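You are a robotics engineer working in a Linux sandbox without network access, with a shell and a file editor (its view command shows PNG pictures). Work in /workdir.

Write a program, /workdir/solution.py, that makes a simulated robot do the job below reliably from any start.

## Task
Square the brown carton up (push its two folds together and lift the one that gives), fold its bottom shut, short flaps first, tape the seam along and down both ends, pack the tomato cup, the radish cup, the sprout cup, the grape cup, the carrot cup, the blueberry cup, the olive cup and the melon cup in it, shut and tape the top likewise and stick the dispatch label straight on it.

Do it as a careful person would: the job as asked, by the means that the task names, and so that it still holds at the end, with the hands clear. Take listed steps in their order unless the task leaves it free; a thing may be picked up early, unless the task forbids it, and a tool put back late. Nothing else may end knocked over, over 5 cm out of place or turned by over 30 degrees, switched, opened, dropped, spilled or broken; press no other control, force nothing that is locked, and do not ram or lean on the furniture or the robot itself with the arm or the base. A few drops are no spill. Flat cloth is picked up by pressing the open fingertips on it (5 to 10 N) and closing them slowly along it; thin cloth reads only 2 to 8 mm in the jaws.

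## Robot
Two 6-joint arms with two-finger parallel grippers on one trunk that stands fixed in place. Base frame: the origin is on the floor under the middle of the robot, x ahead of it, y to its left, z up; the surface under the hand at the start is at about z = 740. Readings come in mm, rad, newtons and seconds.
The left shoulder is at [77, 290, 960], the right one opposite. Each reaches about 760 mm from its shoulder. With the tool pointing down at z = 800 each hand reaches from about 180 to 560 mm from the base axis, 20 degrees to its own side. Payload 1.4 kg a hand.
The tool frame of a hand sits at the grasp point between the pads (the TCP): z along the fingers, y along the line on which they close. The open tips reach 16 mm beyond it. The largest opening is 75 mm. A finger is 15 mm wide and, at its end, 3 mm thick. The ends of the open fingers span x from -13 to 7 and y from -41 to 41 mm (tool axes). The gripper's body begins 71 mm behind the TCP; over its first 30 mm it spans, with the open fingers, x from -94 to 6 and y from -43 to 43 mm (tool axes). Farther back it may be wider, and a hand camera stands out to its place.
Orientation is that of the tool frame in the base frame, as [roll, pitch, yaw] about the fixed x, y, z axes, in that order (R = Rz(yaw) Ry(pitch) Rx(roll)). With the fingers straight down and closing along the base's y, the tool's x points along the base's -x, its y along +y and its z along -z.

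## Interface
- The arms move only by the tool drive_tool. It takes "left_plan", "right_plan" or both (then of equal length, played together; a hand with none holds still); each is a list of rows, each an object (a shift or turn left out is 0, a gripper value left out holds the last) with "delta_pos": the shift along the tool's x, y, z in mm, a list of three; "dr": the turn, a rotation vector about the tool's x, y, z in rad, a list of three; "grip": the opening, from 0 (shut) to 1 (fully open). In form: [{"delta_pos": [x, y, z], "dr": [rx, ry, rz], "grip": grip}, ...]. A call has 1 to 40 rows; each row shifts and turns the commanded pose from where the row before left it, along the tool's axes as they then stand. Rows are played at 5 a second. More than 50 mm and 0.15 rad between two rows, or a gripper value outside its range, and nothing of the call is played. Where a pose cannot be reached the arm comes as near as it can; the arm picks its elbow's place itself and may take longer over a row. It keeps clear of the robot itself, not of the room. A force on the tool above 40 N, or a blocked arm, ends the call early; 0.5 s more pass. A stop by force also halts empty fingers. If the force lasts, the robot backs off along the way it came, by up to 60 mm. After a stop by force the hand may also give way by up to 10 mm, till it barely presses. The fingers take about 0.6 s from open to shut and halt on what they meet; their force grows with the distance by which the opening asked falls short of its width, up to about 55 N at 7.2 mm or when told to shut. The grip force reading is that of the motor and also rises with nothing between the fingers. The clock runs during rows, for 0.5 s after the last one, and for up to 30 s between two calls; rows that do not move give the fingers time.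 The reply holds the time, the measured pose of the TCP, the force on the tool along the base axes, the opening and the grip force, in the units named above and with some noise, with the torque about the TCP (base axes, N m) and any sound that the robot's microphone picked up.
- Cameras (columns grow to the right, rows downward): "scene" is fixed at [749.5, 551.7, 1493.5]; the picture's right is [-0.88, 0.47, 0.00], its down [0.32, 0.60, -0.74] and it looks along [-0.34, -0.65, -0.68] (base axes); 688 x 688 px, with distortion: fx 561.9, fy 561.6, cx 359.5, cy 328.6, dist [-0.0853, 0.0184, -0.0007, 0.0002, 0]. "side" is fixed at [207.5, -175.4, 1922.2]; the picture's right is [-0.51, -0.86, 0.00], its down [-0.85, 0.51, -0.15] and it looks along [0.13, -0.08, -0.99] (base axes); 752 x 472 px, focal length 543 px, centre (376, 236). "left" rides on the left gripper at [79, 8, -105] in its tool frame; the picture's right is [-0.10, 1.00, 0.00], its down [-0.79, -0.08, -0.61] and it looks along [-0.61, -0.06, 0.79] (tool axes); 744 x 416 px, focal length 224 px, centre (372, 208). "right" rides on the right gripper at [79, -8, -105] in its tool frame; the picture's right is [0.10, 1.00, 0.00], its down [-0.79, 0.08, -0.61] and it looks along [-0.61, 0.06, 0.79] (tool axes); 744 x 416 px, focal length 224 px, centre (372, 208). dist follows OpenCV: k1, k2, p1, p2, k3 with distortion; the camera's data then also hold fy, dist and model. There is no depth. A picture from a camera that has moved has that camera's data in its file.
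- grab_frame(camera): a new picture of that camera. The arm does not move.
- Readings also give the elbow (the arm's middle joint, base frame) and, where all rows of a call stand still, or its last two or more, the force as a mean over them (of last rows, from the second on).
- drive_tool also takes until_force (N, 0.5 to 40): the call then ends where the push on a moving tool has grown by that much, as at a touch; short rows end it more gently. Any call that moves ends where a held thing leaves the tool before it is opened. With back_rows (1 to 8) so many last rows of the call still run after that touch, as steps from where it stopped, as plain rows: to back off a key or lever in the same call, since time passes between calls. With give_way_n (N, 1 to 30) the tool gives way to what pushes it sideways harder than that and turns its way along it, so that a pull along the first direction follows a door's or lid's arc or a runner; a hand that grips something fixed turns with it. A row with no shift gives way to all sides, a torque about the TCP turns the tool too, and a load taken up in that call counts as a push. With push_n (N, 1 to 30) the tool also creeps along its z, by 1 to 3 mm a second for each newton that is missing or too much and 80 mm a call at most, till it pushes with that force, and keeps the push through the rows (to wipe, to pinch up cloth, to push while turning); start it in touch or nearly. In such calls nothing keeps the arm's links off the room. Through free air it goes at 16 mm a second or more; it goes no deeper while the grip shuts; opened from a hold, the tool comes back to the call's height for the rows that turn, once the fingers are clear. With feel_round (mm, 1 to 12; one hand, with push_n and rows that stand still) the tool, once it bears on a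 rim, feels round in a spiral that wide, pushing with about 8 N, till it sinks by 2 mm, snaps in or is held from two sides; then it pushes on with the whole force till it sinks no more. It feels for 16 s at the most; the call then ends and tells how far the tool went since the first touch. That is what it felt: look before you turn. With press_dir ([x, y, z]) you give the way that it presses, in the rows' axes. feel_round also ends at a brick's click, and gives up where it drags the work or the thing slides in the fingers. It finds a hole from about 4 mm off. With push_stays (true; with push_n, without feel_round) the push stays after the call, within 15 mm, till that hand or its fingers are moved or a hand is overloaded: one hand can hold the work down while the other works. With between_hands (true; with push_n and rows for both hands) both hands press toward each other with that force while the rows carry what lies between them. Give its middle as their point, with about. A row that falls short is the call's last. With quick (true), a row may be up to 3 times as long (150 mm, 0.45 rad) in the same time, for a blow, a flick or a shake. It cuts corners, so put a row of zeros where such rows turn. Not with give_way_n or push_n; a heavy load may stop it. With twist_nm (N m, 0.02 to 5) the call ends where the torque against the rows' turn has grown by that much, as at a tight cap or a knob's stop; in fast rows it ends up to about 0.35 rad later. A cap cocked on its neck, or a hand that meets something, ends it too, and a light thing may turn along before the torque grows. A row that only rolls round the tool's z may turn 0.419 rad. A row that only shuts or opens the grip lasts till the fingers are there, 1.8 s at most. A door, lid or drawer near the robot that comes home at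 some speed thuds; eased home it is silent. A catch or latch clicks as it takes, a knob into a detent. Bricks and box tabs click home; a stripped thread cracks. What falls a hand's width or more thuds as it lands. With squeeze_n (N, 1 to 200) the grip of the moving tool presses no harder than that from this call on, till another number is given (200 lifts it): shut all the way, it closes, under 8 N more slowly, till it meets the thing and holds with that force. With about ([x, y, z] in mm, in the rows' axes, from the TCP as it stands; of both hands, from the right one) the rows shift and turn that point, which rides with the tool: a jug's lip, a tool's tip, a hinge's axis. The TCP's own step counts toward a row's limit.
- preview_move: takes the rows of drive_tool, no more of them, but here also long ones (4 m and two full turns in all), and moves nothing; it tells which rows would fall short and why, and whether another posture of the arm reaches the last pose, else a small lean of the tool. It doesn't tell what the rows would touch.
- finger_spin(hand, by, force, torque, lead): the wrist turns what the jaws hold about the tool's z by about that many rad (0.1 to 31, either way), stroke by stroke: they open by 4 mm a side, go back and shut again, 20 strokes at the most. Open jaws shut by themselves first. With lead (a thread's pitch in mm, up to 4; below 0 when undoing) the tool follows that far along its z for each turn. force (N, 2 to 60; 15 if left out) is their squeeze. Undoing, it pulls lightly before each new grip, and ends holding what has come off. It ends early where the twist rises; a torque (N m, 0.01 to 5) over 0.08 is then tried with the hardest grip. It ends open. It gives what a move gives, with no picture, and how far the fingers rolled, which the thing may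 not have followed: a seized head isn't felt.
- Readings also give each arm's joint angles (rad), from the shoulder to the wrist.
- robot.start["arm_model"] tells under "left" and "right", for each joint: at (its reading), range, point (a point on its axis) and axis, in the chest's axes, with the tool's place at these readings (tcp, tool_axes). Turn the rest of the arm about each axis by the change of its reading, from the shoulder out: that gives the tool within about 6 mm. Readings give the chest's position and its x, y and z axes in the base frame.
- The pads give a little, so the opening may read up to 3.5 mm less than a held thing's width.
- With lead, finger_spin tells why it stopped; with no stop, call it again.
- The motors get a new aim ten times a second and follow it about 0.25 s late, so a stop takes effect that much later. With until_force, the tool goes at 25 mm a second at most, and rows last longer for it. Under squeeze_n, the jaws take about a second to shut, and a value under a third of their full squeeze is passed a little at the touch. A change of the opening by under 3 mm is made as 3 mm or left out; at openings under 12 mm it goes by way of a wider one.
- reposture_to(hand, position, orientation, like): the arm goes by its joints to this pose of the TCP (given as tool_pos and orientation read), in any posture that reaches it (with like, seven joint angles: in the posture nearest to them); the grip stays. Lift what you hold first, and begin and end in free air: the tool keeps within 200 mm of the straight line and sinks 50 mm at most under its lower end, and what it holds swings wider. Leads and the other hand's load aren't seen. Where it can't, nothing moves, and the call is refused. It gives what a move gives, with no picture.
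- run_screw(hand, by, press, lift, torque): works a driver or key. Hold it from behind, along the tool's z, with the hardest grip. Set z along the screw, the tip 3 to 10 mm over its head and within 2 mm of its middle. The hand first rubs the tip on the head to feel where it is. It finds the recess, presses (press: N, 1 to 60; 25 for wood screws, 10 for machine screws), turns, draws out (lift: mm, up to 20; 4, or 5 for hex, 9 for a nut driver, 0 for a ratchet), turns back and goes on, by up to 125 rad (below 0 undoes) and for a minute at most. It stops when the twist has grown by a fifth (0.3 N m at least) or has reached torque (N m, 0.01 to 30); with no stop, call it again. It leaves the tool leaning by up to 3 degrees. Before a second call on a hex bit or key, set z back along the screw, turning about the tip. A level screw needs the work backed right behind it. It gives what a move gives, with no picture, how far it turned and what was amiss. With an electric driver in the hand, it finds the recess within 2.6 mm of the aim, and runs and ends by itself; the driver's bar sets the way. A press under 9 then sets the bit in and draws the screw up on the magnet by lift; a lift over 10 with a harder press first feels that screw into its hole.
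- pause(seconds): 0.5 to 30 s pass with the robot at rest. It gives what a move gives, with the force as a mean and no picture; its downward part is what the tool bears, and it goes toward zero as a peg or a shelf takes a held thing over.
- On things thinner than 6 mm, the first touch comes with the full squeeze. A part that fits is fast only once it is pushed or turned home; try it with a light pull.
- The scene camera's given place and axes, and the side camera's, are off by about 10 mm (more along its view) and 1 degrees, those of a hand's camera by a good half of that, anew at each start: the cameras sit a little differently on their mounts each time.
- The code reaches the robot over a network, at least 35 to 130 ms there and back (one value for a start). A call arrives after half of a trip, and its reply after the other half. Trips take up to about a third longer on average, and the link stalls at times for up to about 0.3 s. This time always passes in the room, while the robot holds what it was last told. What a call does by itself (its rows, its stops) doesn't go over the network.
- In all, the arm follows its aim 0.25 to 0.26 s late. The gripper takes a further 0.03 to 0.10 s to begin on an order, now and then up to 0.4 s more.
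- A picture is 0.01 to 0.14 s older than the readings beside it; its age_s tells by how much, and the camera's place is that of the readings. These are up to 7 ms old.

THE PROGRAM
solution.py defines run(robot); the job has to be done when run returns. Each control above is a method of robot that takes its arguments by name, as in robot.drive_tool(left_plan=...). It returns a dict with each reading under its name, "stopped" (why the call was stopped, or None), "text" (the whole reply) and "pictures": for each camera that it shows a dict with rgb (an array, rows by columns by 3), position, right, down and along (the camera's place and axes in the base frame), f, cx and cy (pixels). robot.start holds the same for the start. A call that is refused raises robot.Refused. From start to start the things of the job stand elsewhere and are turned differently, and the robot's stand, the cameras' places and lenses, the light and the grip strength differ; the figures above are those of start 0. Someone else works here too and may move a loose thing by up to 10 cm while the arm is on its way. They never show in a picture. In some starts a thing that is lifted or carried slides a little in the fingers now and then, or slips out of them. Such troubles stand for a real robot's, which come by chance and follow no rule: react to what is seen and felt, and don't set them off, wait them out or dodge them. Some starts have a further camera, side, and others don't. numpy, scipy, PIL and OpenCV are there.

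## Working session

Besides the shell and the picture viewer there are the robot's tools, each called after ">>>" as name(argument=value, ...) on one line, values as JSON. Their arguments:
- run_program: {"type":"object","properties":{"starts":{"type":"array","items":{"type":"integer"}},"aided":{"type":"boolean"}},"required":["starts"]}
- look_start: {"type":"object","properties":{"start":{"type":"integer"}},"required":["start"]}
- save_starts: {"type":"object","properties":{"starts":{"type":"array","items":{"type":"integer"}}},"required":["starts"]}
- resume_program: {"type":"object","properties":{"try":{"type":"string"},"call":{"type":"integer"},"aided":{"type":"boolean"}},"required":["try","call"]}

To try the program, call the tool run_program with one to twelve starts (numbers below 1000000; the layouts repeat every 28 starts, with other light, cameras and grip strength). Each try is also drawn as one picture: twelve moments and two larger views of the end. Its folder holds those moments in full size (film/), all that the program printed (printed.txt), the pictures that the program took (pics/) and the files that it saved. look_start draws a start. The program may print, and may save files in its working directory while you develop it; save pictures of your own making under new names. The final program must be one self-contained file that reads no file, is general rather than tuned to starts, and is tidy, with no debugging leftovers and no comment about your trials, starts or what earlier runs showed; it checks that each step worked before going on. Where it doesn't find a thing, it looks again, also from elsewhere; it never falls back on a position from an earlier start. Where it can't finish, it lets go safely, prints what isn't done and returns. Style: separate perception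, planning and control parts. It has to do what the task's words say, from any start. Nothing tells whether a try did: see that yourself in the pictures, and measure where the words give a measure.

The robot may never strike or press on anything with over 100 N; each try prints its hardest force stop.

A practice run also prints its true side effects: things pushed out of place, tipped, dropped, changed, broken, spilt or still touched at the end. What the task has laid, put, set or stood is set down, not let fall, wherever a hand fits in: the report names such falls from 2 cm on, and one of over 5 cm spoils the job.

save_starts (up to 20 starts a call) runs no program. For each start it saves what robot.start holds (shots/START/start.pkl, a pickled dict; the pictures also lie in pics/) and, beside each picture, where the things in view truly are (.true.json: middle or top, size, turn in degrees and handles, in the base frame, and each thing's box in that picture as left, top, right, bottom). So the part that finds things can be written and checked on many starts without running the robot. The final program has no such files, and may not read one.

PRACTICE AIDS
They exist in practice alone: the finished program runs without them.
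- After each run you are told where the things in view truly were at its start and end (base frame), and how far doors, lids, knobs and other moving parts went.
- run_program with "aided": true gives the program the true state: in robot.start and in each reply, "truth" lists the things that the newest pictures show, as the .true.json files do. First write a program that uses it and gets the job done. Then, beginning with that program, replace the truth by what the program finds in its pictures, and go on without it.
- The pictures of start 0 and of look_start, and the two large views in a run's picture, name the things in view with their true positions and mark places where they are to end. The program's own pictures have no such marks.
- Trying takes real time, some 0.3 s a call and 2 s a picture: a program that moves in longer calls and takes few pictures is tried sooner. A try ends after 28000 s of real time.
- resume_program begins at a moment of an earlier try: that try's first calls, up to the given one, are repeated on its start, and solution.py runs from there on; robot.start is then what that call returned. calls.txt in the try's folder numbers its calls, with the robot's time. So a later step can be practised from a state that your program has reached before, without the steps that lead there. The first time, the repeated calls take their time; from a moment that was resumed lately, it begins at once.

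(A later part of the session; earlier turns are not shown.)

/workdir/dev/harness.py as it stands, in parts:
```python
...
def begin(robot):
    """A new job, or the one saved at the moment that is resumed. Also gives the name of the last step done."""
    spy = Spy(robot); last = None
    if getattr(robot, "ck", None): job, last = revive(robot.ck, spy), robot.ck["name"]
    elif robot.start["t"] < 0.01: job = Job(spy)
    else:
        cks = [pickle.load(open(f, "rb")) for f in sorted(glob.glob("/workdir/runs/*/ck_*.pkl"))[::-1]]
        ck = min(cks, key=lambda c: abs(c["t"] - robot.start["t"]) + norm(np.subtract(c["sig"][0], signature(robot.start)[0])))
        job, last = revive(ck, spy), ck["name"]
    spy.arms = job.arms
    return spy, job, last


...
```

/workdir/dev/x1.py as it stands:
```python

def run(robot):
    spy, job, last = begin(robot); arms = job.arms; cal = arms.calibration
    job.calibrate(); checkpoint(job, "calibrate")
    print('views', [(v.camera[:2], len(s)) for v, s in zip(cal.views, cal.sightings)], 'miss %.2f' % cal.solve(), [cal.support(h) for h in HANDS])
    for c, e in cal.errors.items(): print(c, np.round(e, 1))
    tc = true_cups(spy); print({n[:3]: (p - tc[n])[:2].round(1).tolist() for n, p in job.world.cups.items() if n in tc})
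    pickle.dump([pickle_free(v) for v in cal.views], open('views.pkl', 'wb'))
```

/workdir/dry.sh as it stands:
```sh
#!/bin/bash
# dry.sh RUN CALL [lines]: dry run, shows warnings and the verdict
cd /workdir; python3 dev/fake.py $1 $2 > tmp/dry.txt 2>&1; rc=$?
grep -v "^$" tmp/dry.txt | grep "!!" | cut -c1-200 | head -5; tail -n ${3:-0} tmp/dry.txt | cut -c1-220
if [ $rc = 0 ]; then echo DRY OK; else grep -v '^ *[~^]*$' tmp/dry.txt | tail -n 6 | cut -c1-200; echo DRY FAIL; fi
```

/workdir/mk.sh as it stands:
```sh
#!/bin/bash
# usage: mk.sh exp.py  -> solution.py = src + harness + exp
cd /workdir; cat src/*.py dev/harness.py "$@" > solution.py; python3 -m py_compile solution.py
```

```bash
cd /workdir && cat src/10_geometry.py src/20_kinematics.py src/30_body.py
```

```text
"""Squares up, tapes, packs, shuts and labels a carton with two soft arms.

The parts, in order: geometry and kinematics, models of the things, perception, planning, control, the job.
Lengths are in mm, forces in N, angles in degrees unless they are joint angles or rotation vectors.
"""
import copy
import itertools
import math

import cv2
import numpy as np
from scipy.optimize import least_squares
from scipy.spatial.transform import Rotation

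# ================================================================ geometry

X, Y, Z = np.eye(3)
HANDS = ("left", "right")
SIDE = {"left": 1, "right": -1}
OTHER = {"left": "right", "right": "left"}


def vec(*values):
    return np.array(values, float)


def unit(v):
    v = np.asarray(v, float)
    return v / max(float(np.linalg.norm(v)), 1e-12)


def norm(v):
    return float(np.linalg.norm(v))


def cross(a, b):
    return np.array([a[1] * b[2] - a[2] * b[1], a[2] * b[0] - a[0] * b[2], a[0] * b[1] - a[1] * b[0]])


def sind(degrees):
    return math.sin(math.radians(degrees))


def cosd(degrees):
    return math.cos(math.radians(degrees))


def rot(rotvec):
    return cv2.Rodrigues(np.asarray(rotvec, float))[0]


def turn(axis, degrees):
    return rot(unit(axis) * math.radians(degrees))


def rotvec_of(R):
    return Rotation.from_matrix(R).as_rotvec()


def pose(R=None, p=(0, 0, 0)):
    T = np.eye(4)
    if R is not None:
        T[:3, :3] = R
    T[:3, 3] = p
    return T


def inv(T):
    return pose(T[:3, :3].T, -T[:3, :3].T @ T[:3, 3])


def apply(T, points):
    return np.asarray(points, float) @ T[:3, :3].T + T[:3, 3]


def shifted(T, d):
    return pose(T[:3, :3], T[:3, 3] + np.asarray(d, float))


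def about(point, axis, degrees):
    """The rigid motion that turns about a line."""
    R = turn(axis, degrees)
    point = np.asarray(point, float)
    return pose(R, point - R @ point)


def axes_zx(z, x):
    z = unit(z)
    x = unit(np.asarray(x, float) - z * np.dot(x, z))
    return np.column_stack([x, cross(z, x), z])


def axes_zy(z, y):
    z = unit(z)
    y = unit(np.asarray(y, float) - z * np.dot(y, z))
    return np.column_stack([cross(y, z), y, z])


def heading(degrees):
    return vec(math.cos(math.radians(degrees)), math.sin(math.radians(degrees)), 0)


def bearing(v):
    return math.degrees(math.atan2(v[1], v[0]))


def wrap(degrees, period=360.0):
    return (degrees + period / 2) % period - period / 2


def blend(A, B, s):
    return pose(A[:3, :3] @ rot(rotvec_of(A[:3, :3].T @ B[:3, :3]) * s), A[:3, 3] * (1 - s) + B[:3, 3] * s)


def gap(A, B):
    """Distance (mm) and angle (rad) between two poses."""
    c = (np.trace(A[:3, :3].T @ B[:3, :3]) - 1) / 2
    return norm(A[:3, 3] - B[:3, 3]), math.acos(max(-1.0, min(1.0, c)))


def flat(v):
    return vec(v[0], v[1], 0)


def down(p, head=0.0, lean=0.0):
    """A tool pose with the fingers down, leaning toward `head`, and closing across that way."""
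    return pose(turn(Z, head) @ turn(Y, -lean) @ axes_zx(-Z, -X), p)


def attitude(head, pitch, roll):
    """Tool axes: the fingers point toward `head` and `pitch` degrees down; with no roll they close level."""
    return turn(Z, head) @ turn(Y, pitch - 90) @ axes_zx(-Z, -X) @ turn(Z, roll)


def minimise(cost, seeds, spread, rounds=14, brood=14, seed=1):
    """A small evolution strategy: the best parameters near the seeds, and their cost."""
    random = np.random.default_rng(seed)
    spread = np.asarray(spread, float)
    pool = sorted(((cost(np.asarray(s, float)), k, np.asarray(s, float)) for k, s in enumerate(seeds)))
    for k in range(rounds):
        parents = pool[:max(1, 4 - 4 * k // rounds)]
        scale = 0.85 ** (k * 14 / rounds)
        for j in range(brood):
            child = parents[j % len(parents)][2] + random.normal(0, 1, len(spread)) * spread * scale
            pool.append((cost(child), len(seeds) + k * brood + j, child))
        pool = sorted(pool)[:4]
    return pool[0][2], pool[0][0]


class Trouble(Exception):
    """A step cannot go on as planned."""


# ============================================================== kinematics

class Kinematics:
    """Forward and closed-form inverse kinematics of one arm: as the robot reads it, or, once corrected, as it
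    truly stands. Joint angles are always those of the readings."""

    USED = [0, 1, 3, 4, 5, 6]
    STIFFNESS = np.array([250.0, 320.0, 280.0, 13.5, 13.5, 12.0])
    FLEX = np.radians([0.03, 0.04, 0.03, 0.38, 0.7, 0.7])

    def __init__(self, start, hand):
        model = start["arm_model"][hand]
        chest = pose(np.array(start["chest axes"], float).T, start["chest position"])
        self.q0 = np.array(model["at"], float)[self.USED]
        self.low, self.high = np.array(model["range"], float)[self.USED].T
        self.points = apply(chest, np.array(model["point"], float)[self.USED])
        self.axes = np.array([unit(chest[:3, :3] @ a) for a in np.array(model["axis"], float)[self.USED]])
        tool = np.array(model["tool_axes"], float)
        self.tool0 = chest @ pose(axes_zx(tool[2], tool[0]), model["tcp"])
        pts, ax = self.points, self.axes
        self.wrist0 = pts[5] + ax[5] * np.dot(pts[4] - pts[5], ax[5])
        self.wrist_in_tool = apply(inv(self.tool0), self.wrist0)
        self.base = pts[0]
        self.side0 = ax[1]
        self.out0 = cross(self.side0, Z)
        in_plane = np.array([[np.dot(p - self.base, self.out0), p[2]] for p in (*pts[1:4], self.wrist0)])
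        self.shoulder2, links = in_plane[0], np.diff(in_plane, axis=0)
        self.length = [norm(v) for v in links]
        self.pitch0 = [-math.atan2(v[1], v[0]) for v in links]
        self.low[2] = self.q0[2] - (self.pitch0[1] - self.pitch0[0]) + 0.15
        self.offsets, self.stand, self.unstand = np.zeros(6), np.eye(4), np.eye(4)
        self.ahead = self.inverse(down(vec(self.base[0] + 320, self.base[1], 800)))

    def corrected(self, errors):
        """The true arm, given its joints' zero errors, its stand's tilt and the tool's error straight ahead."""
        arm = copy.copy(self)
        R = rot(np.radians([errors[6], errors[7], 0]))
        arm.offsets, arm.stand = np.radians(errors[:6]), pose(R, self.base - R @ self.base)
        miss = arm.forward(self.ahead + self.sag(self.ahead))[:3, 3] - self.forward(self.ahead)[:3, 3]
        arm.stand = shifted(arm.stand, errors[8:11] - miss)
        arm.unstand = inv(arm.stand)
        return arm

    def chain(self, q):
        """The motion of each link from the model's posture."""
        T, out = self.stand, []
        for k, angle in enumerate(q + self.offsets - self.q0):
            R = rot(self.axes[k] * angle)
            T = T @ pose(R, self.points[k] - R @ self.points[k])
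            out.append(T)
        return out

    def forward(self, q):
        return self.chain(q)[-1] @ self.tool0

    def sag(self, q):
        """How far each joint bends under the arm's weight, unseen by its motor."""
        links = self.chain(q)
        axes = np.array([T[:3, :3] @ axis for T, axis in zip(links, self.axes)])
        joints = np.array([apply(T, point) for T, point in zip(links, self.points)])
        wrist, palm = apply(links[3], self.wrist0), apply(links[5] @ self.tool0, [-38, 0, -95])
        centres = np.array([joints[0], (joints[1] + joints[2]) / 2, (joints[2] + joints[3]) / 2,
                            (joints[3] + wrist) / 2, wrist, palm])
        weights = vec(0, 13.7, 9.8, 4.4, 3.9, 7.8)
        return self.FLEX * [cross(weights[k:] @ (centres[k:] - joints[k]), -Z) @ axes[k] / 1000 for k in range(6)]

    def inverse(self, T):
        """Joint angles for a tool pose (limits unchecked), or None where the arm is too short."""
        T = self.unstand @ T
        w = apply(T, self.wrist_in_tool) - self.base
        azimuth = math.atan2(w[1], w[0])
        out = vec(math.cos(azimuth), math.sin(azimuth), 0)
        side = cross(Z, out)
        q = self.q0.copy()
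        swing = math.radians(wrap(math.degrees(azimuth) - bearing(self.out0)))
        q[0] += swing * np.sign(self.axes[0][2])
        q[0] = (q[0] + math.pi - 0.2) % (2 * math.pi) - math.pi + 0.2
        z = T[:3, 2]
        pitch = -math.atan2(z[2], np.dot(z, out))
        if pitch < -1.9:
            pitch += 2 * math.pi
        r = math.hypot(w[0], w[1]) - self.length[2] * math.cos(pitch) - self.shoulder2[0]
        h = w[2] + self.base[2] + self.length[2] * math.sin(pitch) - self.shoulder2[1]
        a, b, d = self.length[0], self.length[1], math.hypot(r, h)
        if d >= a + b or d <= abs(a - b):
            return None
        line = -math.atan2(h, r)
        upper = line - math.acos((a * a + d * d - b * b) / (2 * a * d))
        fore = line + math.acos((b * b + d * d - a * a) / (2 * b * d))
        q[1] += upper - self.pitch0[0]
        q[2] += fore - self.pitch0[1] - (upper - self.pitch0[0])
        q[3] += pitch - self.pitch0[2] - (fore - self.pitch0[1])
        rest = (rot(Z * swing) @ rot(self.side0 * (pitch - self.pitch0[2]))).T @ T[:3, :3]
        yaw_axis, z0 = self.axes[4], self.tool0[:3, 2]
        yaw = math.atan2(np.dot(cross(z0, rest[:, 2]), yaw_axis), np.dot(z0, rest[:, 2]))
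        q[4] += yaw
        x0, x = self.tool0[:3, 0], rot(-yaw_axis * yaw) @ rest[:, 0]
        q[5] += math.atan2(np.dot(cross(x0, x), self.axes[5]), np.dot(x0, x))
        q[5] = (q[5] + math.pi) % (2 * math.pi) - math.pi
        return q - self.offsets

    def margin(self, q):
        """How far (rad) the posture is from its nearest joint limit; below 0 beyond one."""
        if q is None:
            return -9.0
        return float(min((q - self.low).min(), (self.high - q).min()))

    def slack(self, T):
        return self.margin(self.inverse(T))

    def jacobian(self, q, point):
        """Rows: the motion (mm) of a point of the hand and its turn, for a turn of each joint."""
        J = np.zeros((6, 6))
        for k, T in enumerate(self.chain(q)):
            axis = T[:3, :3] @ self.axes[k]
            J[:3, k], J[3:, k] = cross(axis, point - apply(T, self.points[k])), axis
        return J

    def loaded(self, T, force, point=None, torque=(0, 0, 0)):
        """The pose to command so that the soft arm, standing at T, exerts this force (N) at the point."""
        q = self.inverse(T)
        if q is None:
            return T
        J = self.jacobian(q, T[:3, 3] if point is None else point)
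        tau = J[:3].T @ np.asarray(force, float) / 1000 + J[3:].T @ np.asarray(torque, float)
        return self.forward(q + tau / self.STIFFNESS) @ inv(self.forward(q)) @ T


# ======================================================= models: the robot

TABLE = 740.0
TIP = vec(-3, 0, 16)
FULL_OPENING = 75.0
CAMERA_IN_TOOL = {"left": vec(79, 8, -105), "right": vec(79, -8, -105)}
FINGER_BALLS = np.array([[-3, 1, 12, 4.5], [-5, 2, 3, 9], [-5, 4, -12, 11], [-24, 3, -14, 9], [-6, 8, -32, 13],
                         [-27, 7, -34, 12], [-48, 5, -36, 10], [-6, 15, -58, 16], [-34, 15, -58, 16],
                         [-60, 14, -58, 16], [-83, 14, -62, 16]], float)
FINGERTIPS = [0, 1, len(FINGER_BALLS), len(FINGER_BALLS) + 1]
FINGER_ENDS = [k + n for n in (0, len(FINGER_BALLS)) for k in range(4)]
FINGERS = list(range(2 * len(FINGER_BALLS)))
PALM_BALLS = np.array([[-12, 26, -84, 20], [-12, -26, -84, 20], [-76, 26, -84, 20], [-76, -26, -84, 20],
                       [-44, 18, -92, 28], [-44, -18, -92, 28], [-44, 0, -128, 35], [-44, 0, -166, 36],
                       [12, 0, -98, 14], [38, 0, -101, 9], [57, 0, -103, 9]], float)


def box(T, half):
    return T, np.asarray(half, float), False


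def drum(T, radius, half_height):
    return T, vec(radius, radius, half_height), True


def hand_balls(hand, opening):
    """Balls (x, y, z, radius) that cover a hand, in its tool frame; the fingers' balls come first."""
    one = FINGER_BALLS + vec(0, opening / 2, 0, 0)
    return np.vstack([one, one * vec(1, -1, 1, 1), PALM_BALLS, np.append(CAMERA_IN_TOOL[hand], 20)])


def placed(T, balls):
    return np.column_stack([apply(T, balls[:, :3]), balls[:, 3]])


def arm_balls(kin, q, tool_balls):
    """Balls that cover the hand (first) and the moving links of an arm."""
    links = kin.chain(q)
    shoulder, elbow, pitch = (apply(links[k], kin.points[k + 1]) for k in range(3))
    wrist = apply(links[3], kin.wrist0)
    motor = wrist + 1.4 * (apply(links[3], kin.points[4]) - wrist)
    along = unit(pitch - elbow)
    knee = elbow + 14 * along + 56 * cross(along, links[0][:3, :3] @ kin.side0)
    centres = [motor, (motor + pitch) / 2] + [pitch + (knee - pitch) * s for s in (0, 0.2, 0.4, 0.6, 0.8, 1)] \
        + [elbow + (shoulder - elbow) * s for s in (0, 0.25, 0.5)]
    radii = [36, 36, 42, 38, 38, 42, 48, 48, 48, 42, 42]
    return np.vstack([placed(links[-1] @ kin.tool0, tool_balls), np.column_stack([centres, radii])])


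class Room:
    """What an arm has to keep clear of: named groups of boxes and drums, and balls."""

    def __init__(self, groups, balls=None):
        self.groups = groups
        shapes = [s for group in groups.values() for s in group]
        self.names = [name for name, group in groups.items() for _ in group]
        self.axes = np.array([s[0][:3, :3] for s in shapes])
        self.offsets = np.einsum("sj,sjk->sk", np.array([s[0][:3, 3] for s in shapes]), self.axes)[:, None]
        self.halves = np.array([s[1] for s in shapes])[:, None]
        self.round = np.array([s[2] for s in shapes])
        self.balls = balls

    def without(self, *names):
        return Room({k: v for k, v in self.groups.items() if k not in names}, self.balls)

    def plus(self, **groups):
        return Room({**self.groups, **groups}, self.balls)

    def gaps(self, balls):
        """The free distance from each shape (rows) to each ball (columns)."""
        local = np.abs(balls[:, :3] @ self.axes - self.offsets)
        local[self.round, :, 0] = np.hypot(local[self.round, :, 0], local[self.round, :, 1])
        local[self.round, :, 1] = 0
        out = local - self.halves
        return np.sqrt((np.maximum(out, 0) ** 2).sum(2)) + np.minimum(out.max(2), 0) - balls[:, 3]

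    def clearance(self, balls):
        least = self.gaps(balls).min()
        return float(least if self.balls is None else min(least, ball_gap(balls, self.balls)))


def ball_gap(a, b):
    d = np.sqrt(((a[:, None, :3] - b[None, :, :3]) ** 2).sum(2))
    return float((d - a[:, None, 3] - b[None, :, 3]).min())


def screened(eye, points, balls):
    """Which points the balls hide from an eye."""
    rays, centres = np.asarray(points, float).reshape(-1, 3) - eye, balls[:, :3] - eye
    lengths = np.linalg.norm(rays, axis=1)[:, None]
    along = rays @ centres.T / lengths
    aside = (centres ** 2).sum(1) - along ** 2
    return ((along > 0) & (along < lengths) & (aside < balls[:, 3] ** 2)).any(1).reshape(np.shape(points)[:-1])


FIXED_SHAPES = {
    "table": [box(pose(None, [0, 0, TABLE - 100]), [3000, 3000, 100])],
    "robot": [box(pose(None, [0, 0, 830]), [125, 420, 70]), drum(pose(None, [-60, 0, 1200]), 70, 400),
              box(pose(None, [0, 0, 1450]), [170, 120, 110])],
}
```

```bash
cd /workdir && cat src/35_things.py src/40_views.py src/42_calibration.py
```

```text
# ====================================================== models: the things

CUP_RADIUS, CUP_HEIGHT = 27.0, 60.0
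HALF_LENGTH, HALF_WIDTH, HALF_HEIGHT, BOARD, FLAP = 125.0, 85.0, 48.0, 4.0, 86.0
SIDES = ("left", "right", "near", "far")
ROLLER, ROLLER_RADIUS = vec(231, -32, 0), 14.5
GUN_BALLS = np.array([[-45, 0, 0, 22], [-15, 0, 0, 22], [118, 26, 0, 52], [90, 50, 0, 30], [146, 50, 0, 30],
                      [118, 55, 0, 30], [146, 2, 0, 30], [90, 2, 0, 30], [185, -10, 0, 28], [218, -20, 14, 16],
                      [218, -20, -14, 16], [232, -41, 14, 14], [232, -41, -14, 14]], float)


class Carton:
    """The carton as a ring of four walls. Its frame has x along the length, toward the robot's right, and z
    through the opening that is being worked on. Flap angles run from 0 (straight on) to 90 (shut)."""

    def __init__(self, T, skew=90.0, upper=None, lower=None):
        self.T, self.skew = T, skew
        self.upper = dict(upper or dict.fromkeys(SIDES, 0.0))
        self.lower = dict(lower or dict.fromkeys(SIDES, 0.0))

    def but(self, T=None, skew=None, **upper):
        return Carton(self.T if T is None else T, self.skew if skew is None else skew, {**self.upper, **upper},
                      self.lower)

    def wall(self, side):
        """A wall's frame (x along it, y outward, z as the carton's) at its middle, and its half length."""
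        slant = vec(cosd(self.skew), sind(self.skew), 0)
        across = vec(slant[1], -slant[0], 0)
        out, middle, half = {"left": (-across, -X * HALF_LENGTH, HALF_WIDTH), "right": (across, X * HALF_LENGTH, HALF_WIDTH),
                             "near": (-Y, -slant * HALF_WIDTH, HALF_LENGTH), "far": (Y, slant * HALF_WIDTH, HALF_LENGTH)}[side]
        return self.T @ pose(axes_zy(Z, out), middle + out * BOARD / 2), half

    def flap(self, side, angle=None, upper=True):
        """A flap's frame on the middle of its crease: x along the crease, y out of its face, z toward its edge."""
        W, half = self.wall(side)
        if angle is None:
            angle = (self.upper if upper else self.lower)[side]
        height = HALF_HEIGHT - (BOARD if half == HALF_WIDTH else 0)
        return W @ pose(None if upper else turn(Y, 180)) @ pose(turn(X, angle), Z * height)

    def flap_shape(self, side, angle=None, upper=True):
        return box(self.flap(side, angle, upper) @ pose(None, Z * FLAP / 2), [self.wall(side)[1] - 2, BOARD / 2, FLAP / 2])

    def groups(self):
        walls = [box(W, [half + 2, BOARD / 2, HALF_HEIGHT]) for W, half in map(self.wall, SIDES)]
        out = {"carton": walls + [self.flap_shape(side, upper=False) for side in SIDES]}
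        return {**out, **{side + " flap": [self.flap_shape(side)] for side in SIDES}}


def gun_shapes(G):
    return [box(G, [60, 12, 20]), drum(G @ pose(None, [118, 26, 2]), 55, 30), drum(G @ pose(None, ROLLER), 15, 28),
            box(G @ pose(turn(Z, -55), [197, 0, 0]), [55, 16, 28]), box(G @ pose(None, [150, -10, -27]), [85, 35, 2])]


def feeder_shapes(L):
    """L is the label's frame: y along its length, away from the end that stands out."""
    return [box(L @ pose(None, [0, 28, -38]), [50, 58, 38]), box(L, [38, 57, 1])]


class World:
    def __init__(self):
        self.cups, self.carton, self.gun, self.label, self.leaflet = {}, None, None, None, []

    def groups(self):
        out = dict(FIXED_SHAPES)
        out.update({name: [drum(pose(None, p + Z * CUP_HEIGHT / 2), CUP_RADIUS + 1, CUP_HEIGHT / 2)] for name, p in self.cups.items()})
        if self.carton is not None:
            out.update(self.carton.groups())
        if self.gun is not None:
            out["gun"] = gun_shapes(self.gun)
        if self.label is not None:
            out["feeder"] = feeder_shapes(self.label)
        if self.leaflet:
            out["leaflet"] = self.leaflet
        return out


# ===================================================== perception: pictures

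class View:
    """A picture, with the lens and the pose of the camera that took it."""

    def __init__(self, camera, picture):
        self.camera = camera
        self.rgb = np.asarray(picture["rgb"], np.float32)
        self.rgb *= 200 / max(float(np.percentile(self.rgb[::4, ::4], 98)), 5.0)
        self.focal = vec(picture["f"], picture.get("fy", picture["f"]))
        self.centre = vec(picture["cx"], picture["cy"])
        self.dist = np.array(picture.get("dist", np.zeros(5)), float)
        self.T = self.given = pose(axes_zx(picture["along"], picture["right"]), picture["position"])
        self.joints = self.mount = None
        self.robot = np.zeros((0, 4))

    @property
    def eye(self):
        return self.T[:3, 3]

    def project(self, points, T=None):
        """The pixels of points; those behind the camera or far off its axis land outside the picture."""
        T = self.T if T is None else T
        local = (np.asarray(points, float) - T[:3, 3]) @ T[:3, :3]
        depth = np.maximum(local[..., 2], 1e-3)
        x, y = np.clip(local[..., 0] / depth, -3, 3), np.clip(local[..., 1] / depth, -3, 3)
        if self.dist.any():
            k1, k2, p1, p2, k3 = self.dist
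            r = x * x + y * y
            s = 1 + r * (k1 + r * (k2 + r * k3))
            x, y = x * s + 2 * p1 * x * y + p2 * (r + 2 * x * x), y * s + p1 * (r + 2 * y * y) + 2 * p2 * x * y
        return np.stack([x, y], -1) * self.focal + self.centre

    def on_plane(self, pixel, height):
        """Where the ray through a pixel meets a level plane."""
        K = np.array([[self.focal[0], 0, self.centre[0]], [0, self.focal[1], self.centre[1]], [0, 0, 1]])
        xy = cv2.undistortPoints(np.array(pixel, float).reshape(1, 1, 2), K, self.dist).ravel()
        ray = self.T[:3, :3] @ np.append(xy, 1)
        return self.eye + ray * (height - self.eye[2]) / ray[2]

    def inside(self, pixels, margin=2.0):
        size = vec(*self.rgb.shape[1::-1])
        return ((pixels > margin) & (pixels < size - margin)).all(-1)

    def at(self, pixels, image=None):
        """The picture's values at pixels, an array of any shape."""
        image = self.rgb if image is None else image
        rows = pixels.reshape(-1, pixels.shape[-2] if pixels.ndim > 2 else 1, 2).astype(np.float32) - 0.5
        values = cv2.remap(image, rows, None, cv2.INTER_LINEAR, borderMode=cv2.BORDER_REPLICATE)
        return values.reshape(pixels.shape[:-1] + image.shape[2:])

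    def grain(self, points):
        """The mm that a pixel covers at points of a level plane, in its coarser direction."""
        ray = np.asarray(points, float) - self.eye
        return np.abs(ray @ self.T[:3, 2]) / self.focal[0] * np.linalg.norm(ray, axis=-1) / np.maximum(-ray[..., 2], 1)


def plane_grid(low, high, step, height):
    x, y = np.meshgrid(np.arange(low[0], high[0], step), np.arange(low[1], high[1], step), indexing="ij")
    return np.stack([x, y, np.full_like(x, height)], -1).astype(float)


def disc(radius):
    return cv2.getStructuringElement(cv2.MORPH_ELLIPSE, (2 * radius + 1, 2 * radius + 1))


def peaks(score, least, radius, count):
    """The places of the highest local maxima of a map."""
    found = np.argwhere((score >= cv2.dilate(score, disc(radius))) & (score > least))
    return sorted(map(tuple, found), key=lambda at: -score[at])[:count]


# ------------------------------------------------------------------ the lids

STICKER_RADIUS = 19.4
LID_COLOURS = {"tomato": (0.66, 0.22, 0.18), "radish": (0.84, 0.44, 0.58), "sprout": (0.27, 0.51, 0.25),
               "grape": (0.36, 0.23, 0.43), "carrot": (0.84, 0.49, 0.22), "blueberry": (0.23, 0.34, 0.59),
               "olive": (0.19, 0.18, 0.17), "melon": (0.87, 0.73, 0.27)}


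def sticker_outline(view, white, centre):
    """Fits the rim of a lid's white sticker near a guess: its middle, and the ring's colours against the white."""
    angles = np.linspace(0, 2 * math.pi, 36, endpoint=False)
    rays, radii = np.column_stack([np.cos(angles), np.sin(angles), 0 * angles]), np.arange(0, 31, 0.5)
    waves = np.column_stack([np.ones(36), rays[:, :2], np.cos(2 * angles), np.sin(2 * angles)])
    rim, weights = np.full(36, STICKER_RADIUS), np.ones(36)
    for _ in range(3):
        pixels = view.project(centre + rays[:, None] * (radii[None, :, None] * rim[:, None, None] / STICKER_RADIUS))
        if not view.inside(pixels[:, :52], 0.5).all():
            return None
        profile = view.at(pixels, white)
        paper = np.percentile(profile[:, 10:36], 80)
        dark = 42 + profile[:, 42:54].argmin(1)
        level = (paper + np.median(profile[np.arange(36), dark])) / 2
        bright = (profile > level) & (np.arange(len(radii)) < dark[:, None])
        last = np.where(bright, np.arange(len(radii)), 0).max(1)
        a, b = profile[np.arange(36), last], profile[np.arange(36), last + 1]
        found = (last + np.clip((a - level) / np.maximum(a - b, 1e-3), 0, 1)) * 0.5 * rim / STICKER_RADIUS
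        for _ in range(5):
            shape = np.linalg.lstsq(waves * weights[:, None], found * weights, rcond=None)[0]
            misses = found - waves @ shape
            weights = 1 / np.sqrt(1 + (misses / 0.5) ** 2)
        centre, rim = centre + vec(shape[1], shape[2], 0), shape[0] + waves[:, 3:] @ shape[3:]
        if not 15 < shape[0] < 26 or norm(shape[3:]) > 2.6:
            return None
    if np.percentile(np.abs(misses), 85) > 0.35 + 0.22 * view.grain(centre):
        return None
    colours = view.at(view.project(centre + rays[:, None] * (rim[:, None] * vec(0.3, 0.5, 0.65, 0.8, 1.2))[..., None]))
    paper = colours[:, :4].reshape(-1, 3)
    paper = paper[paper.min(1) >= np.percentile(paper.min(1), 60)].mean(0)
    if paper.min() < 0.7 * paper.max():
        return None
    return centre, colours[:, 4] / paper, shape[0]


def lid_name(ring):
    """The cup whose lid has this ring of colours, or None. Blur and gloss mix some white into them."""
    colour = np.median(ring, axis=0)
    if np.percentile(np.linalg.norm(ring - colour, axis=1), 80) > 0.2:
        return None
    misses = {name: min(norm(colour - (np.array(c) * (1 - haze) + haze)) + 0.1 * haze for haze in (-0.1, 0, 0.1, 0.2, 0.3))
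              for name, c in LID_COLOURS.items()}
    name = min(misses, key=misses.get)
    return name if misses[name] < 0.17 else None


def find_lids(view, height=TABLE + CUP_HEIGHT, low=(-50, -900), high=(950, 750)):
    """The middles of the upright cups' lids that a picture shows at a height, by name."""
    grid, white = plane_grid(low, high, 2.0, height), view.rgb.min(2)
    pixels = view.project(grid)
    plain = view.at(pixels, white)
    unlettered = cv2.morphologyEx(plain, cv2.MORPH_CLOSE, disc(3))
    steps = []
    for way in map(heading, range(0, 360, 30)):
        inner, outer = (np.roll(image, np.round(-way[:2] * cells).astype(int), (0, 1))
                        for image, cells in ((unlettered, 6.5), (plain, 12)))
        steps.append((np.minimum(inner, unlettered) - outer) / (unlettered + 15))
    score = np.min(steps, axis=0) * (view.inside(pixels) & (view.grain(grid) < 5.0))
    lids = {}
    for at in peaks(cv2.blur(score.astype(np.float32), (3, 3)), 0.1, 10, 24):
        outline = sticker_outline(view, white, grid[at])
        name = outline and lid_name(outline[1])
        if name and name not in lids:
            lids[name] = outline[0]
    return lids


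# -------------------------------------------------- the arms' and cameras' errors

class Calibration:
    """Finds the errors of both arms and of all cameras from the same lids, seen in many postures."""

    ARM_USUAL = vec(0, 0.2, 0, 0, 0, 0, 0, -0.9, 0, 0, 0, 0, 0, 0, 0, 0, 0)
    ARM_SPREAD = vec(1.3, 0.5, 0.4, 3.5, 3.5, 3.5, 0.25, 0.5, 1.5, 1.5, 1.5, 0.45, 0.45, 0.45, 3.5, 3.5, 3.5)
    CAMERA_SPREAD = vec(0.9, 0.9, 0.9, 8, 8, 14)

    def __init__(self, nominal):
        self.nominal, self.kin = nominal, dict(nominal)
        self.errors = {hand: self.ARM_USUAL.copy() for hand in HANDS}
        self.views, self.sightings, self.lids = [], [], {}

    def camera_pose(self, view, errors=None, kin=None):
        errors = (errors or self.errors).get(view.camera, np.zeros(6))
        fault = pose(rot(np.radians(errors[-6:-3])), errors[-3:])
        if view.camera not in HANDS:
            return view.given @ fault
        return (kin or self.kin)[view.camera].forward(view.joints) @ view.mount @ fault

    def add(self, view):
        self.errors.setdefault(view.camera, np.zeros(6))
        self.views.append(view)
        self.sightings.append(self.sight(view))

    def sight(self, view):
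        lids = find_lids(view)
        for name, place in lids.items():
            self.lids.setdefault(name, place)
        return {name: view.project(place) for name, place in lids.items()}

    def misses(self, errors, lids, only=None):
        """The pixels by which the sightings (of one camera, or of all) miss the lids."""
        kin = {hand: self.nominal[hand].corrected(errors[hand]) for hand in HANDS if only in (None, hand)}
        return [view.project([lids[name] for name in seen], self.camera_pose(view, errors, kin)) - list(seen.values())
                if seen and only in (None, view.camera) else np.zeros((len(seen), 2))
                for view, seen in zip(self.views, self.sightings)]

    def solve(self):
        """Gauss-Newton steps, ever less tolerant of sightings that do not fit. Gives the usual miss in pixels."""
        cameras, names = list(self.errors), list(self.lids)
        spread = np.concatenate([self.ARM_SPREAD if c in HANDS else self.CAMERA_SPREAD for c in cameras]
                                + [np.full(2 * len(names), 300.0)])
        usual = np.concatenate([self.ARM_USUAL if c in HANDS else np.zeros(6) for c in cameras]
                               + [self.lids[name][:2] for name in names])
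        x = np.concatenate([self.errors[c] for c in cameras] + [self.lids[name][:2] for name in names])
        owners = [c for c in cameras for _ in self.errors[c]] + [None] * (2 * len(names))

        def unpack(x):
            *parts, rest = np.split(x, np.cumsum([len(self.errors[c]) for c in cameras]))
            return dict(zip(cameras, parts)), {n: np.append(p, TABLE + CUP_HEIGHT) for n, p in zip(names, rest.reshape(-1, 2))}

        def residuals(x, only=None):
            return np.vstack(self.misses(*unpack(x), only)).ravel()

        for tolerance in (40, 15, 6, 2.5, 1.2, 1.0, 1.0):
            plain = {only: residuals(x, only) for only in set(owners)}
            J = np.column_stack([(residuals(x + 0.01 * e, only) - plain[only]) / 0.01
                                 for e, only in zip(np.eye(len(x)), owners)])
            sizes = np.linalg.norm(plain[None].reshape(-1, 2), axis=1)
            weights = np.repeat(1 / (1 + (sizes / tolerance) ** 2), 2) / max(0.35, tolerance / 4) ** 2
            x = x - np.linalg.solve(J.T * weights @ J + np.diag(spread ** -2),
                                    J.T @ (weights * plain[None]) + (x - usual) / spread ** 2)
        self.errors, self.lids = unpack(x)
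        self.kin = {hand: self.nominal[hand].corrected(self.errors[hand]) for hand in HANDS}
        for view in self.views:
            view.T = self.camera_pose(view)
        return float(np.median(np.linalg.norm(residuals(x).reshape(-1, 2), axis=1)))

    def refine(self):
        """Finds the lids anew with the cameras' better poses, and solves again."""
        self.solve()
        self.sightings = [self.sight(view) for view in self.views]
        return self.solve()

    def support(self, hand):
        """How many sightings of this hand's camera fit the solution."""
        return sum(int((np.linalg.norm(miss, axis=1) < 1.5).sum())
                   for view, miss in zip(self.views, self.misses(self.errors, self.lids)) if view.camera == hand)
```

```bash
cd /workdir && cat src/50_paths.py src/60_arms.py src/70_job.py dev/fake.py
```

```text
# ============================================== planning: ways and viewpoints

class PathPlanner:
    """Free moves of one arm in joint space: straight if that is clear, else by two random trees."""

    WEIGHTS = vec(1.0, 1.0, 0.8, 0.55, 0.5, 0.4)

    def __init__(self, kin, room, tool_balls, seed=0):
        self.kin, self.room, self.tool_balls = kin, room, tool_balls
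        self.random = np.random.default_rng(seed)
        self.low, self.high = kin.low + 0.1, kin.high - 0.1
        self.low[4], self.high[4] = kin.low[4] + 0.2, kin.high[4] - 0.2
        self.ends, self.margin = [], 0.0

    def clearance(self, q):
        return self.room.clearance(arm_balls(self.kin, q, self.tool_balls))

    def distance(self, a, b):
        return np.sqrt((((a - b) * self.WEIGHTS) ** 2).sum(-1))

    def free(self, q):
        """Near the ends the path may be as tight as they are; elsewhere it keeps the margin."""
        need = min([self.margin] + [c - 1 + 60 * self.distance(q, end) for end, c in self.ends])
        return self.clearance(q) >= need

    def open_between(self, a, b):
        count = max(1, math.ceil(self.distance(a, b) / 0.035))
        order = sorted(range(1, count + 1), key=lambda k: -(k & -k))
        return all(self.free(a + (b - a) * k / count) for k in order)

    def plan(self, start, goal):
        self.ends = [(start, self.clearance(start)), (goal, self.clearance(goal))]
        for self.margin, rounds in ((35, 250), (20, 500), (8, 1500)):
            path = [start, goal] if self.open_between(start, goal) else self.grow(start, goal, rounds)
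            if path:
                return self.shorten(path)
        return None

    def sample(self, start, goal, spread):
        middle = start + (goal - start) * self.random.random()
        return np.clip(middle + self.random.normal(0, spread, 6) / np.sqrt(self.WEIGHTS), self.low, self.high)

    def grow(self, start, goal, rounds):
        trees = [([start], [-1]), ([goal], [-1])]
        for k in range(rounds):
            mine, other = trees[k % 2], trees[1 - k % 2]
            target = self.sample(start, goal, self.random.choice([0.15, 0.3, 0.6]))
            if self.extend(mine, target, 2) is not None and self.extend(other, mine[0][-1], 30):
                halves = []
                for nodes, parents in trees:
                    chain, at = [], len(nodes) - 1
                    while at >= 0:
                        chain.append(nodes[at])
                        at = parents[at]
                    halves.append(chain)
                return halves[0][::-1] + halves[1][1:]
        return None

    def extend(self, tree, target, steps):
        """True if the tree has reached the target, False if it came nearer, None if it is stuck."""
        nodes, parents = tree
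        at, result = int(np.argmin(self.distance(np.array(nodes), target))), None
        for _ in range(steps):
            far = self.distance(nodes[at], target)
            q = nodes[at] + (target - nodes[at]) * min(1.0, 0.16 / max(far, 1e-9))
            if not self.open_between(nodes[at], q):
                break
            nodes.append(q)
            parents.append(at)
            at, result = len(nodes) - 1, far <= 0.16
            if result:
                break
        return result

    def shorten(self, path):
        for _ in range(40 if len(path) > 2 else 0):
            if len(path) < 3:
                break
            i, j = sorted(self.random.choice(len(path) - 1, 2, replace=False))
            a = path[i] + (path[i + 1] - path[i]) * self.random.random()
            b = path[j] + (path[j + 1] - path[j]) * self.random.random()
            if self.open_between(path[i], path[j + 1]):
                path = path[:i + 1] + path[j + 1:]
            elif self.open_between(a, b):
                path = path[:i + 1] + [a, b] + path[j + 1:]
        return path


def strain(kin, T, room, tool_balls, skip=None, want=25.0):
    """How awkward a tool pose is: 0 with room to spare, 1 at a joint's end or in touch, more beyond.
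    The balls that `skip` picks may touch. Also gives the arm's balls."""
    q = kin.inverse(T)
    if q is None:
        return 6 + norm(T[:3, 3] - kin.base) / 200, None
    balls = arm_balls(kin, q, tool_balls)
    tested = balls if skip is None else np.delete(balls, skip, 0)
    return max(0.0, 1 - kin.margin(q) / 0.35, 1 - room.clearance(tested) / want), balls


def camera_mount(hand):
    return pose(axes_zx([-0.61, -0.06 * SIDE[hand], 0.79], [-0.10 * SIDE[hand], 1, 0]), CAMERA_IN_TOOL[hand])


def in_sight(camera, points, balls):
    """Which points a hand's camera has well inside its picture, with none of the balls in between."""
    local = apply(inv(camera), points)
    u, v = (local[:, :2] / np.maximum(local[:, 2:], 20)).T
    apart = np.linalg.norm(balls[:, :3] - camera[:3, 3], axis=1) > 50
    return (np.abs(u) < 1.4) & (np.abs(v) < 0.78) & ~screened(camera[:3, 3], points, balls[apart] + vec(0, 0, 0, 4))


def plan_survey(kin, hand, room, tool_balls, lids, count, done, seed=0):
    """Postures, as unlike each other and those `done` as may be, from which the hand's camera sees the lids."""
    random, mount, least = np.random.default_rng(seed), camera_mount(hand), min(len(lids), 4)
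    candidates = []
    for attempt in range(6000):
        middle = lids[random.integers(len(lids))] * 0.4 + lids.mean(0) * 0.6
        rise = random.uniform(35, 85)
        eye = middle + (heading(random.uniform(0, 360)) * cosd(rise) + Z * sind(rise)) * random.uniform(190, 520)
        R = axes_zx(middle - eye, heading(random.uniform(0, 360))) @ turn(X, -random.uniform(10, 32)) \
            @ turn(Y, random.uniform(-35, 35))
        q = kin.inverse(pose(R, eye) @ inv(mount))
        if kin.margin(q) < 0.2:
            continue
        balls = arm_balls(kin, q, tool_balls)
        rays = lids - eye
        sharp = (rays @ R[:, 2]) * np.linalg.norm(rays, axis=1) / np.maximum(-rays[:, 2], 1) < 720
        seen = int((in_sight(pose(R, eye), lids, balls) & sharp).sum())
        if seen >= least - attempt // 2500 and seen and room.clearance(balls) > 55:
            candidates.append((q, seen))
            if len(candidates) >= 25 * count:
                break
    chosen = []
    while candidates and len(chosen) < count:
        taken = np.array(done + chosen or [kin.q0])
        best = max(range(len(candidates)),
                   key=lambda k: np.linalg.norm(taken - candidates[k][0], axis=1).min() * math.sqrt(candidates[k][1]))
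        chosen.append(candidates.pop(best)[0])
    return chosen


def plan_view(kin, hand, room, tool_balls, points, eye, near=None, seed=1):
    """A tool pose from which the hand's camera, about at `eye`, has the points in the free part of its picture."""
    points, mount = np.atleast_2d(points), camera_mount(hand)
    span = norm(eye - points.mean(0))

    def cost(q):
        balls = arm_balls(kin, q, tool_balls)
        camera = kin.forward(q) @ mount
        local = apply(inv(camera), points)
        u, v = (local[:, :2] / np.maximum(local[:, 2:], 20)).T
        outside = max(0, np.abs(u).max() - 1.3) + max(0, v.max() + 0.1) + max(0, -0.8 - v.min())
        tight = max(0, 1 - kin.margin(q) / 0.25) + 2 * max(0, 1 - room.clearance(balls) / 45)
        away = 0 if near is None else 0.04 * norm(q - near)
        return 3 * outside + 2 * tight + norm(camera[:3, 3] - eye) / span + 0.1 * abs(u.mean()) + away

    seeds = [kin.q0] + ([] if near is None else [near])
    look = unit(points.mean(0) - eye)
    for roll in range(0, 360, 30):
        R = turn(look, roll) @ axes_zx(look, cross(look, vec(0.3, 0.5, 0.8))) @ turn(X, -25)
        q = kin.inverse(pose(R, eye) @ inv(mount))
        if q is not None:
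            seeds.append(np.clip(q, kin.low + 0.2, kin.high - 0.2))
    q, _ = minimise(cost, seeds, [0.2] * 6, rounds=30, seed=seed)
    return kin.forward(q)


# ================================================================= control

def between(start, poses, step, swing):
    """Evenly spaced poses from the start through the given ones."""
    out = []
    for goal in poses:
        far, angle = gap(start, goal)
        count = max(1, math.ceil(far / step - 1e-6), math.ceil(angle / swing - 1e-6))
        out += [blend(start, goal, (k + 1) / count) for k in range(count)]
        start = goal
    return out


class Arms:
    """Both arms and the cameras. All poses that go in and out are true ones, in the base frame."""

    def __init__(self, robot, world):
        self.robot, self.world, self.state = robot, world, robot.start
        self.nominal = {hand: Kinematics(robot.start, hand) for hand in HANDS}
        self.calibration = Calibration(self.nominal)
        self.command = {hand: self.reading(hand) for hand in HANDS}
        self.aim, self.heard = {}, ""
        self.load = {hand: np.zeros((0, 4)) for hand in HANDS}
        self.recalibrated()

    @property
    def kin(self):
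        return self.calibration.kin

    def recalibrated(self):
        self.aim = {hand: self.true_pose(hand, self.command[hand]) for hand in HANDS}

    def reading(self, hand):
        R = Rotation.from_euler("xyz", self.state[hand + "_orientation"]).as_matrix()
        return pose(R, self.state[hand + "_tool_pos"])

    def bent_joints(self, hand, reading):
        q = self.nominal[hand].inverse(reading)
        if q is None or norm(q - self.motors(hand)) > 2.5:
            q = self.motors(hand)
        return q + self.nominal[hand].sag(q)

    def true_pose(self, hand, reading):
        return self.kin[hand].forward(self.bent_joints(hand, reading))

    def to_command(self, hand, T):
        q = self.kin[hand].inverse(T)
        if q is None:
            return self.command[hand] @ inv(self.aim[hand]) @ T
        return self.nominal[hand].forward(q - self.nominal[hand].sag(q))

    def motors(self, hand):
        return np.array(self.state[hand + "_joint angles"], float)[Kinematics.USED]

    def joints(self, hand):
        return self.bent_joints(hand, self.reading(hand))

    def read(self, hand):
        return self.true_pose(hand, self.reading(hand))

    def force(self, hand):
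        return np.array(self.state[hand + "_ft_force"], float)

    def opening(self, hand):
        return float(self.state[hand + "_opening"])

    def tool_balls(self, hand, opening=None):
        return np.vstack([hand_balls(hand, self.opening(hand) if opening is None else opening), self.load[hand]])

    def balls(self, hand):
        return arm_balls(self.kin[hand], self.joints(hand), self.tool_balls(hand))

    def room(self, hand):
        """All that this hand has to keep clear of, with the other arm where it is now."""
        return Room(self.world.groups(), self.balls(OTHER[hand]))

    def look(self, camera):
        """A new picture, or None where the robot lacks that camera."""
        if camera not in self.robot.start["pictures"]:
            return None
        reply = self.robot.grab_frame(camera=camera)
        self.state = {**self.state, **reply}
        view = View(camera, reply["pictures"][camera])
        if camera in HANDS:
            view.joints, view.mount = self.joints(camera), inv(self.reading(camera)) @ view.given
        view.T = self.calibration.camera_pose(view)
        balls = np.vstack([self.balls(hand) for hand in HANDS])
        view.robot = balls[np.linalg.norm(balls[:, :3] - view.eye, axis=1) > 50]
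        return view

    def pause(self, seconds):
        self.state = {**self.state, **self.robot.pause(seconds=seconds)}

    def rows_to(self, hand, T):
        command = self.to_command(hand, T)
        step = inv(self.command[hand]) @ command
        self.aim[hand], self.command[hand] = T, command
        return {"delta_pos": step[:3, 3].tolist(), "dr": rotvec_of(step[:3, :3]).tolist()}

    def play(self, paths, grips=None, **options):
        """Plays poses, one a row, for one hand or both. Gives None, or why the move ended early."""
        count, self.heard = max(len(path) for path in paths.values()), ""
        for first in range(0, count, 40):
            plans = {}
            for hand, path in paths.items():
                rows = [self.rows_to(hand, path[min(k, len(path) - 1)]) for k in range(first, min(first + 40, count))]
                if grips and grips.get(hand) is not None:
                    rows[0]["grip"] = min(1.0, max(0.0, grips[hand] / FULL_OPENING))
                plans[hand + "_plan"] = rows
            self.state = self.robot.drive_tool(**plans, **options)
            self.heard += " ".join(line for line in self.state["text"].split("\n") if line.startswith("heard"))
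            why = self.state["stopped"] or ("out of reach" if "out of reach" in self.state["text"] else None)
            if why:
                self.resync(*paths)
                return why
        return None

    def resync(self, *hands):
        """After a stop, the robot's command is where its tool stands."""
        for hand in hands:
            self.command[hand], self.aim[hand] = self.reading(hand), self.read(hand)

    def move(self, hand, *poses, step=25.0, swing=0.11, grip=None, **options):
        return self.play({hand: between(self.aim[hand], poses, step, swing)}, {hand: grip}, **options)

    def both(self, pairs, step=25.0, swing=0.11, grips=None, **options):
        """Moves both hands in step through pairs of poses (left, right)."""
        paths, last = {hand: [] for hand in HANDS}, [self.aim[hand] for hand in HANDS]
        for pair in pairs:
            count = max(len(between(a, [b], step, swing)) for a, b in zip(last, pair))
            for hand, a, b in zip(HANDS, last, pair):
                paths[hand] += [blend(a, b, (k + 1) / count) for k in range(count)]
            last = pair
        return self.play(paths, grips, **options)

    def grip(self, hand, opening, rows=1, **options):
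        return self.play({hand: [self.aim[hand]] * rows}, {hand: opening}, **options)

    def settle(self, hand, goal, point=TIP, within=1.5, tries=3):
        """Makes up for the arm's friction and sag, till a point of the free hand is where the goal has it."""
        for _ in range(tries):
            miss = apply(goal, point) - apply(self.read(hand), point)
            if norm(miss) < within or norm(miss) > 25:
                break
            self.move(hand, shifted(self.aim[hand], 0.85 * miss))

    def travel(self, hand, goal, grip=None, room=None, pace=1.0):
        """Goes to a pose by a clear way; the fingers go to the given opening (mm) meanwhile."""
        kin = self.kin[hand]
        target = kin.inverse(goal)
        if kin.margin(target) < 0:
            raise Trouble("a pose is out of the %s arm's reach" % hand)
        balls = self.tool_balls(hand, max(self.opening(hand), grip or 0))
        room = room or self.room(hand)
        if room.clearance(arm_balls(kin, target, balls)) < 0:
            raise Trouble("something is in the %s arm's way" % hand)
        for attempt in range(2):
            start = kin.inverse(self.aim[hand])
            start = self.joints(hand) if start is None else start
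            way = PathPlanner(kin, room, balls, attempt).plan(start, target)
            if way is None:
                break
            rows, last, before = [], self.aim[hand], self.aim[hand]
            for a, b in zip(way, way[1:]):
                for s in np.linspace(0, 1, 2 + int(np.abs(b - a).max() / 0.012))[1:]:
                    T = kin.forward(a + (b - a) * s)
                    far, angle = gap(last, T)
                    if far > 36 * pace or angle > 0.125:
                        rows.append(before)
                        last = before
                    before = T
            why = self.play({hand: between(self.aim[hand], rows + [goal], 44, 0.14)}, {hand: grip})
            far, angle = gap(self.read(hand), goal)
            if why is None and far < 20 and angle < 0.09:
                return
            self.resync(hand)
        raise Trouble("no clear way for the %s arm" % hand)


# ================================================================= the job

class Job:
    def __init__(self, robot):
        self.world = World()
        self.arms = Arms(robot, self.world)

    def park(self, hand):
        """Takes an arm to its own side, out of the way of the other and of the cameras."""
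        head = 75 * SIDE[hand]
        self.arms.travel(hand, down(flat(self.arms.kin[hand].base) + heading(head) * 270 + Z * 985, head, 12))

    def fixed_views(self):
        return [view for view in map(self.arms.look, ("scene", "side")) if view]

    def calibrate(self):
        arms, calibration = self.arms, self.arms.calibration
        self.world.leaflet = [box(pose(None, [880, 0, 860]), [260, 900, 150])]
        for hand in HANDS:
            self.park(hand)
        for view in self.fixed_views():
            calibration.add(view)
        for hand in HANDS:
            done = []
            for side, count in ((1, 3), (1, 5), (-1, 3)):
                self.world.cups = {name: p - Z * CUP_HEIGHT for name, p in calibration.lids.items()}
                lids = np.array([p for p in calibration.lids.values() if (p[1] > -130) == (side > 0)])
                if len(lids) == 0 or (hand, side) == ("left", -1):
                    continue
                stops = plan_survey(arms.kin[hand], hand, arms.room(hand), arms.tool_balls(hand), lids, count, done, len(done))
                while stops:
                    q = stops.pop(int(np.argmin(np.linalg.norm(np.array(stops) - arms.joints(hand), axis=1))))
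                    arms.travel(hand, arms.kin[hand].forward(q))
                    calibration.add(arms.look(hand))
                    done.append(q)
                calibration.solve()
                arms.recalibrated()
            self.park(hand)
        calibration.refine()
        arms.recalibrated()
        self.world.cups = {name: p - Z * CUP_HEIGHT for name, p in calibration.lids.items()}
"""python3 dev/fake.py start N | RUN[_start] CALL  - dry run of solution.py on an ideal arm"""
import sys,glob,os,pickle,numpy as np
sys.path.insert(0,'tmp')
G={'__name__':'sol'}; exec(compile(open('solution.py').read(),'solution.py','exec'),G); globals().update({k:v for k,v in G.items() if k not in('__name__','run')})
from lay import truth
class Fake:
    class Refused(Exception): pass
    def __init__(self,state,tr,pics,ck=None):
        self.start=dict(state,truth=tr,pictures=pics); self.s={k:v for k,v in state.items() if k!='pictures'}; self.tr=tr; self.pics=pics; self.ck=ck
        if ck: a=thaw(ck['job']).arms; self.kin=a.nominal; self.T=a.command
        else:
            self.kin={h:Kinematics(state,h) for h in HANDS}
            self.T={h:pose(Rotation.from_euler('xyz',state[h+'_orientation']).as_matrix(),state[h+'_tool_pos']) for h in HANDS}
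    def grab_frame(self,camera):
        p=self.pics[camera]
        if camera in HANDS:
            T=pose(Rotation.from_euler('xyz',self.s[camera+'_orientation']).as_matrix(),self.s[camera+'_tool_pos'])@camera_mount(camera)
            p=dict(p,position=T[:3,3],right=T[:3,0],down=T[:3,1],along=T[:3,2],rgb=p['rgb']*0+90)
        return dict(self.s,truth=self.tr,pictures={camera:p})
    def pause(self,**k): return dict(self.s)
    def drive_tool(self,**k):
        txt=''
        for h in HANDS:
            m=9
            for r in k.get(h+'_plan',[]):
                assert norm(r['delta_pos'])<=50 and norm(r['dr'])<=0.15,r
                self.T[h]=self.T[h]@pose(rot(r['dr']),r['delta_pos']); q=self.kin[h].inverse(self.T[h])
                if self.kin[h].margin(q)<m: m=self.kin[h].margin(q); w=q
                if 'grip' in r: self.s[h+'_opening']=r['grip']*75
                if q is not None: self.s[h+'_joint angles']=np.insert(q,2,0).tolist()
            if m<0.04: txt+=f'!! {h} margin {m:.2f} q={np.round(w,2).tolist() if w is not None else None}\n'
            if h+'_plan' in k: self.s[h+'_tool_pos']=self.T[h][:3,3].tolist(); self.s[h+'_orientation']=Rotation.from_matrix(self.T[h][:3,:3]).as_euler('xyz').tolist(); self.s[h+'_ft_force']=[0,0,0]
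            self.s['t']+=0.25+0.2*len(k.get(h+'_plan',[]))/(1+('left_plan' in k and 'right_plan' in k))
        self.s.update(text=txt,stopped=None); return dict(self.s)
def make(a,b):
    if a=='start':
        st=pickle.load(open(f'/workdir/shots/{b}/start.pkl','rb')); return Fake(st,list(truth(int(b)).values()),st['pictures'])
    f=glob.glob(f'/workdir/runs/{a.zfill(3)}*/ck_{b}_*.pkl')[0]; ck=pickle.load(open(f,'rb'))
    return Fake(thaw(ck['job']).arms.state,list(ck['truth'].values()),pickle.load(open('/workdir/shots/0/start.pkl','rb'))['pictures'],ck)
if __name__=='__main__':
    robot=make(*sys.argv[1:3]); os.makedirs('tmp/dry',exist_ok=True); os.chdir('tmp/dry')
    G['run'](robot)
```

```bash
cd /workdir && sed -i 's/if getattr(robot, "ck", None): job/if spy.dry and robot.ck: job/' dev/harness.py && ./mk.sh dev/x1.py && time ./dry.sh start 11 8
```

```text
== calibrate done: call 44, t 87
views [('sc', 6), ('si', 8), ('le', 0), ('le', 0), ('le', 0), ('le', 0), ('le', 0), ('le', 0), ('le', 0), ('le', 0), ('ri', 0), ('ri', 0), ('ri', 0), ('ri', 0), ('ri', 0), ('ri', 0), ('ri', 0), ('ri', 0), ('ri', 0), ('ri
left [ 0.   0.2  0.   0.   0.   0.   0.  -0.9  0.   0.   0.   0.   0.   0.   0.   0.   0. ]
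right [ 0.   0.2  0.   0.   0.   0.   0.  -0.9  0.   0.   0.   0.   0.   0.   0.   0.   0. ]
scene [-0.3  0.1 -0.4  1.2 -0.5 -2.7]
side [ 0.2 -0.   0.4 -1.1 -0.4  1.7]
{'car': [13.7, -5.6], 'oli': [13.6, -6.0], 'tom': [12.6, -5.4], 'mel': [14.7, -5.8], 'gra': [12.9, -5.6], 'blu': [13.2, -5.5], 'spr': [12.8, -5.5], 'rad': [11.9, -6.3]}
DRY OK
real	0m6.457s
user	0m6.200s
sys	0m0.406s
```

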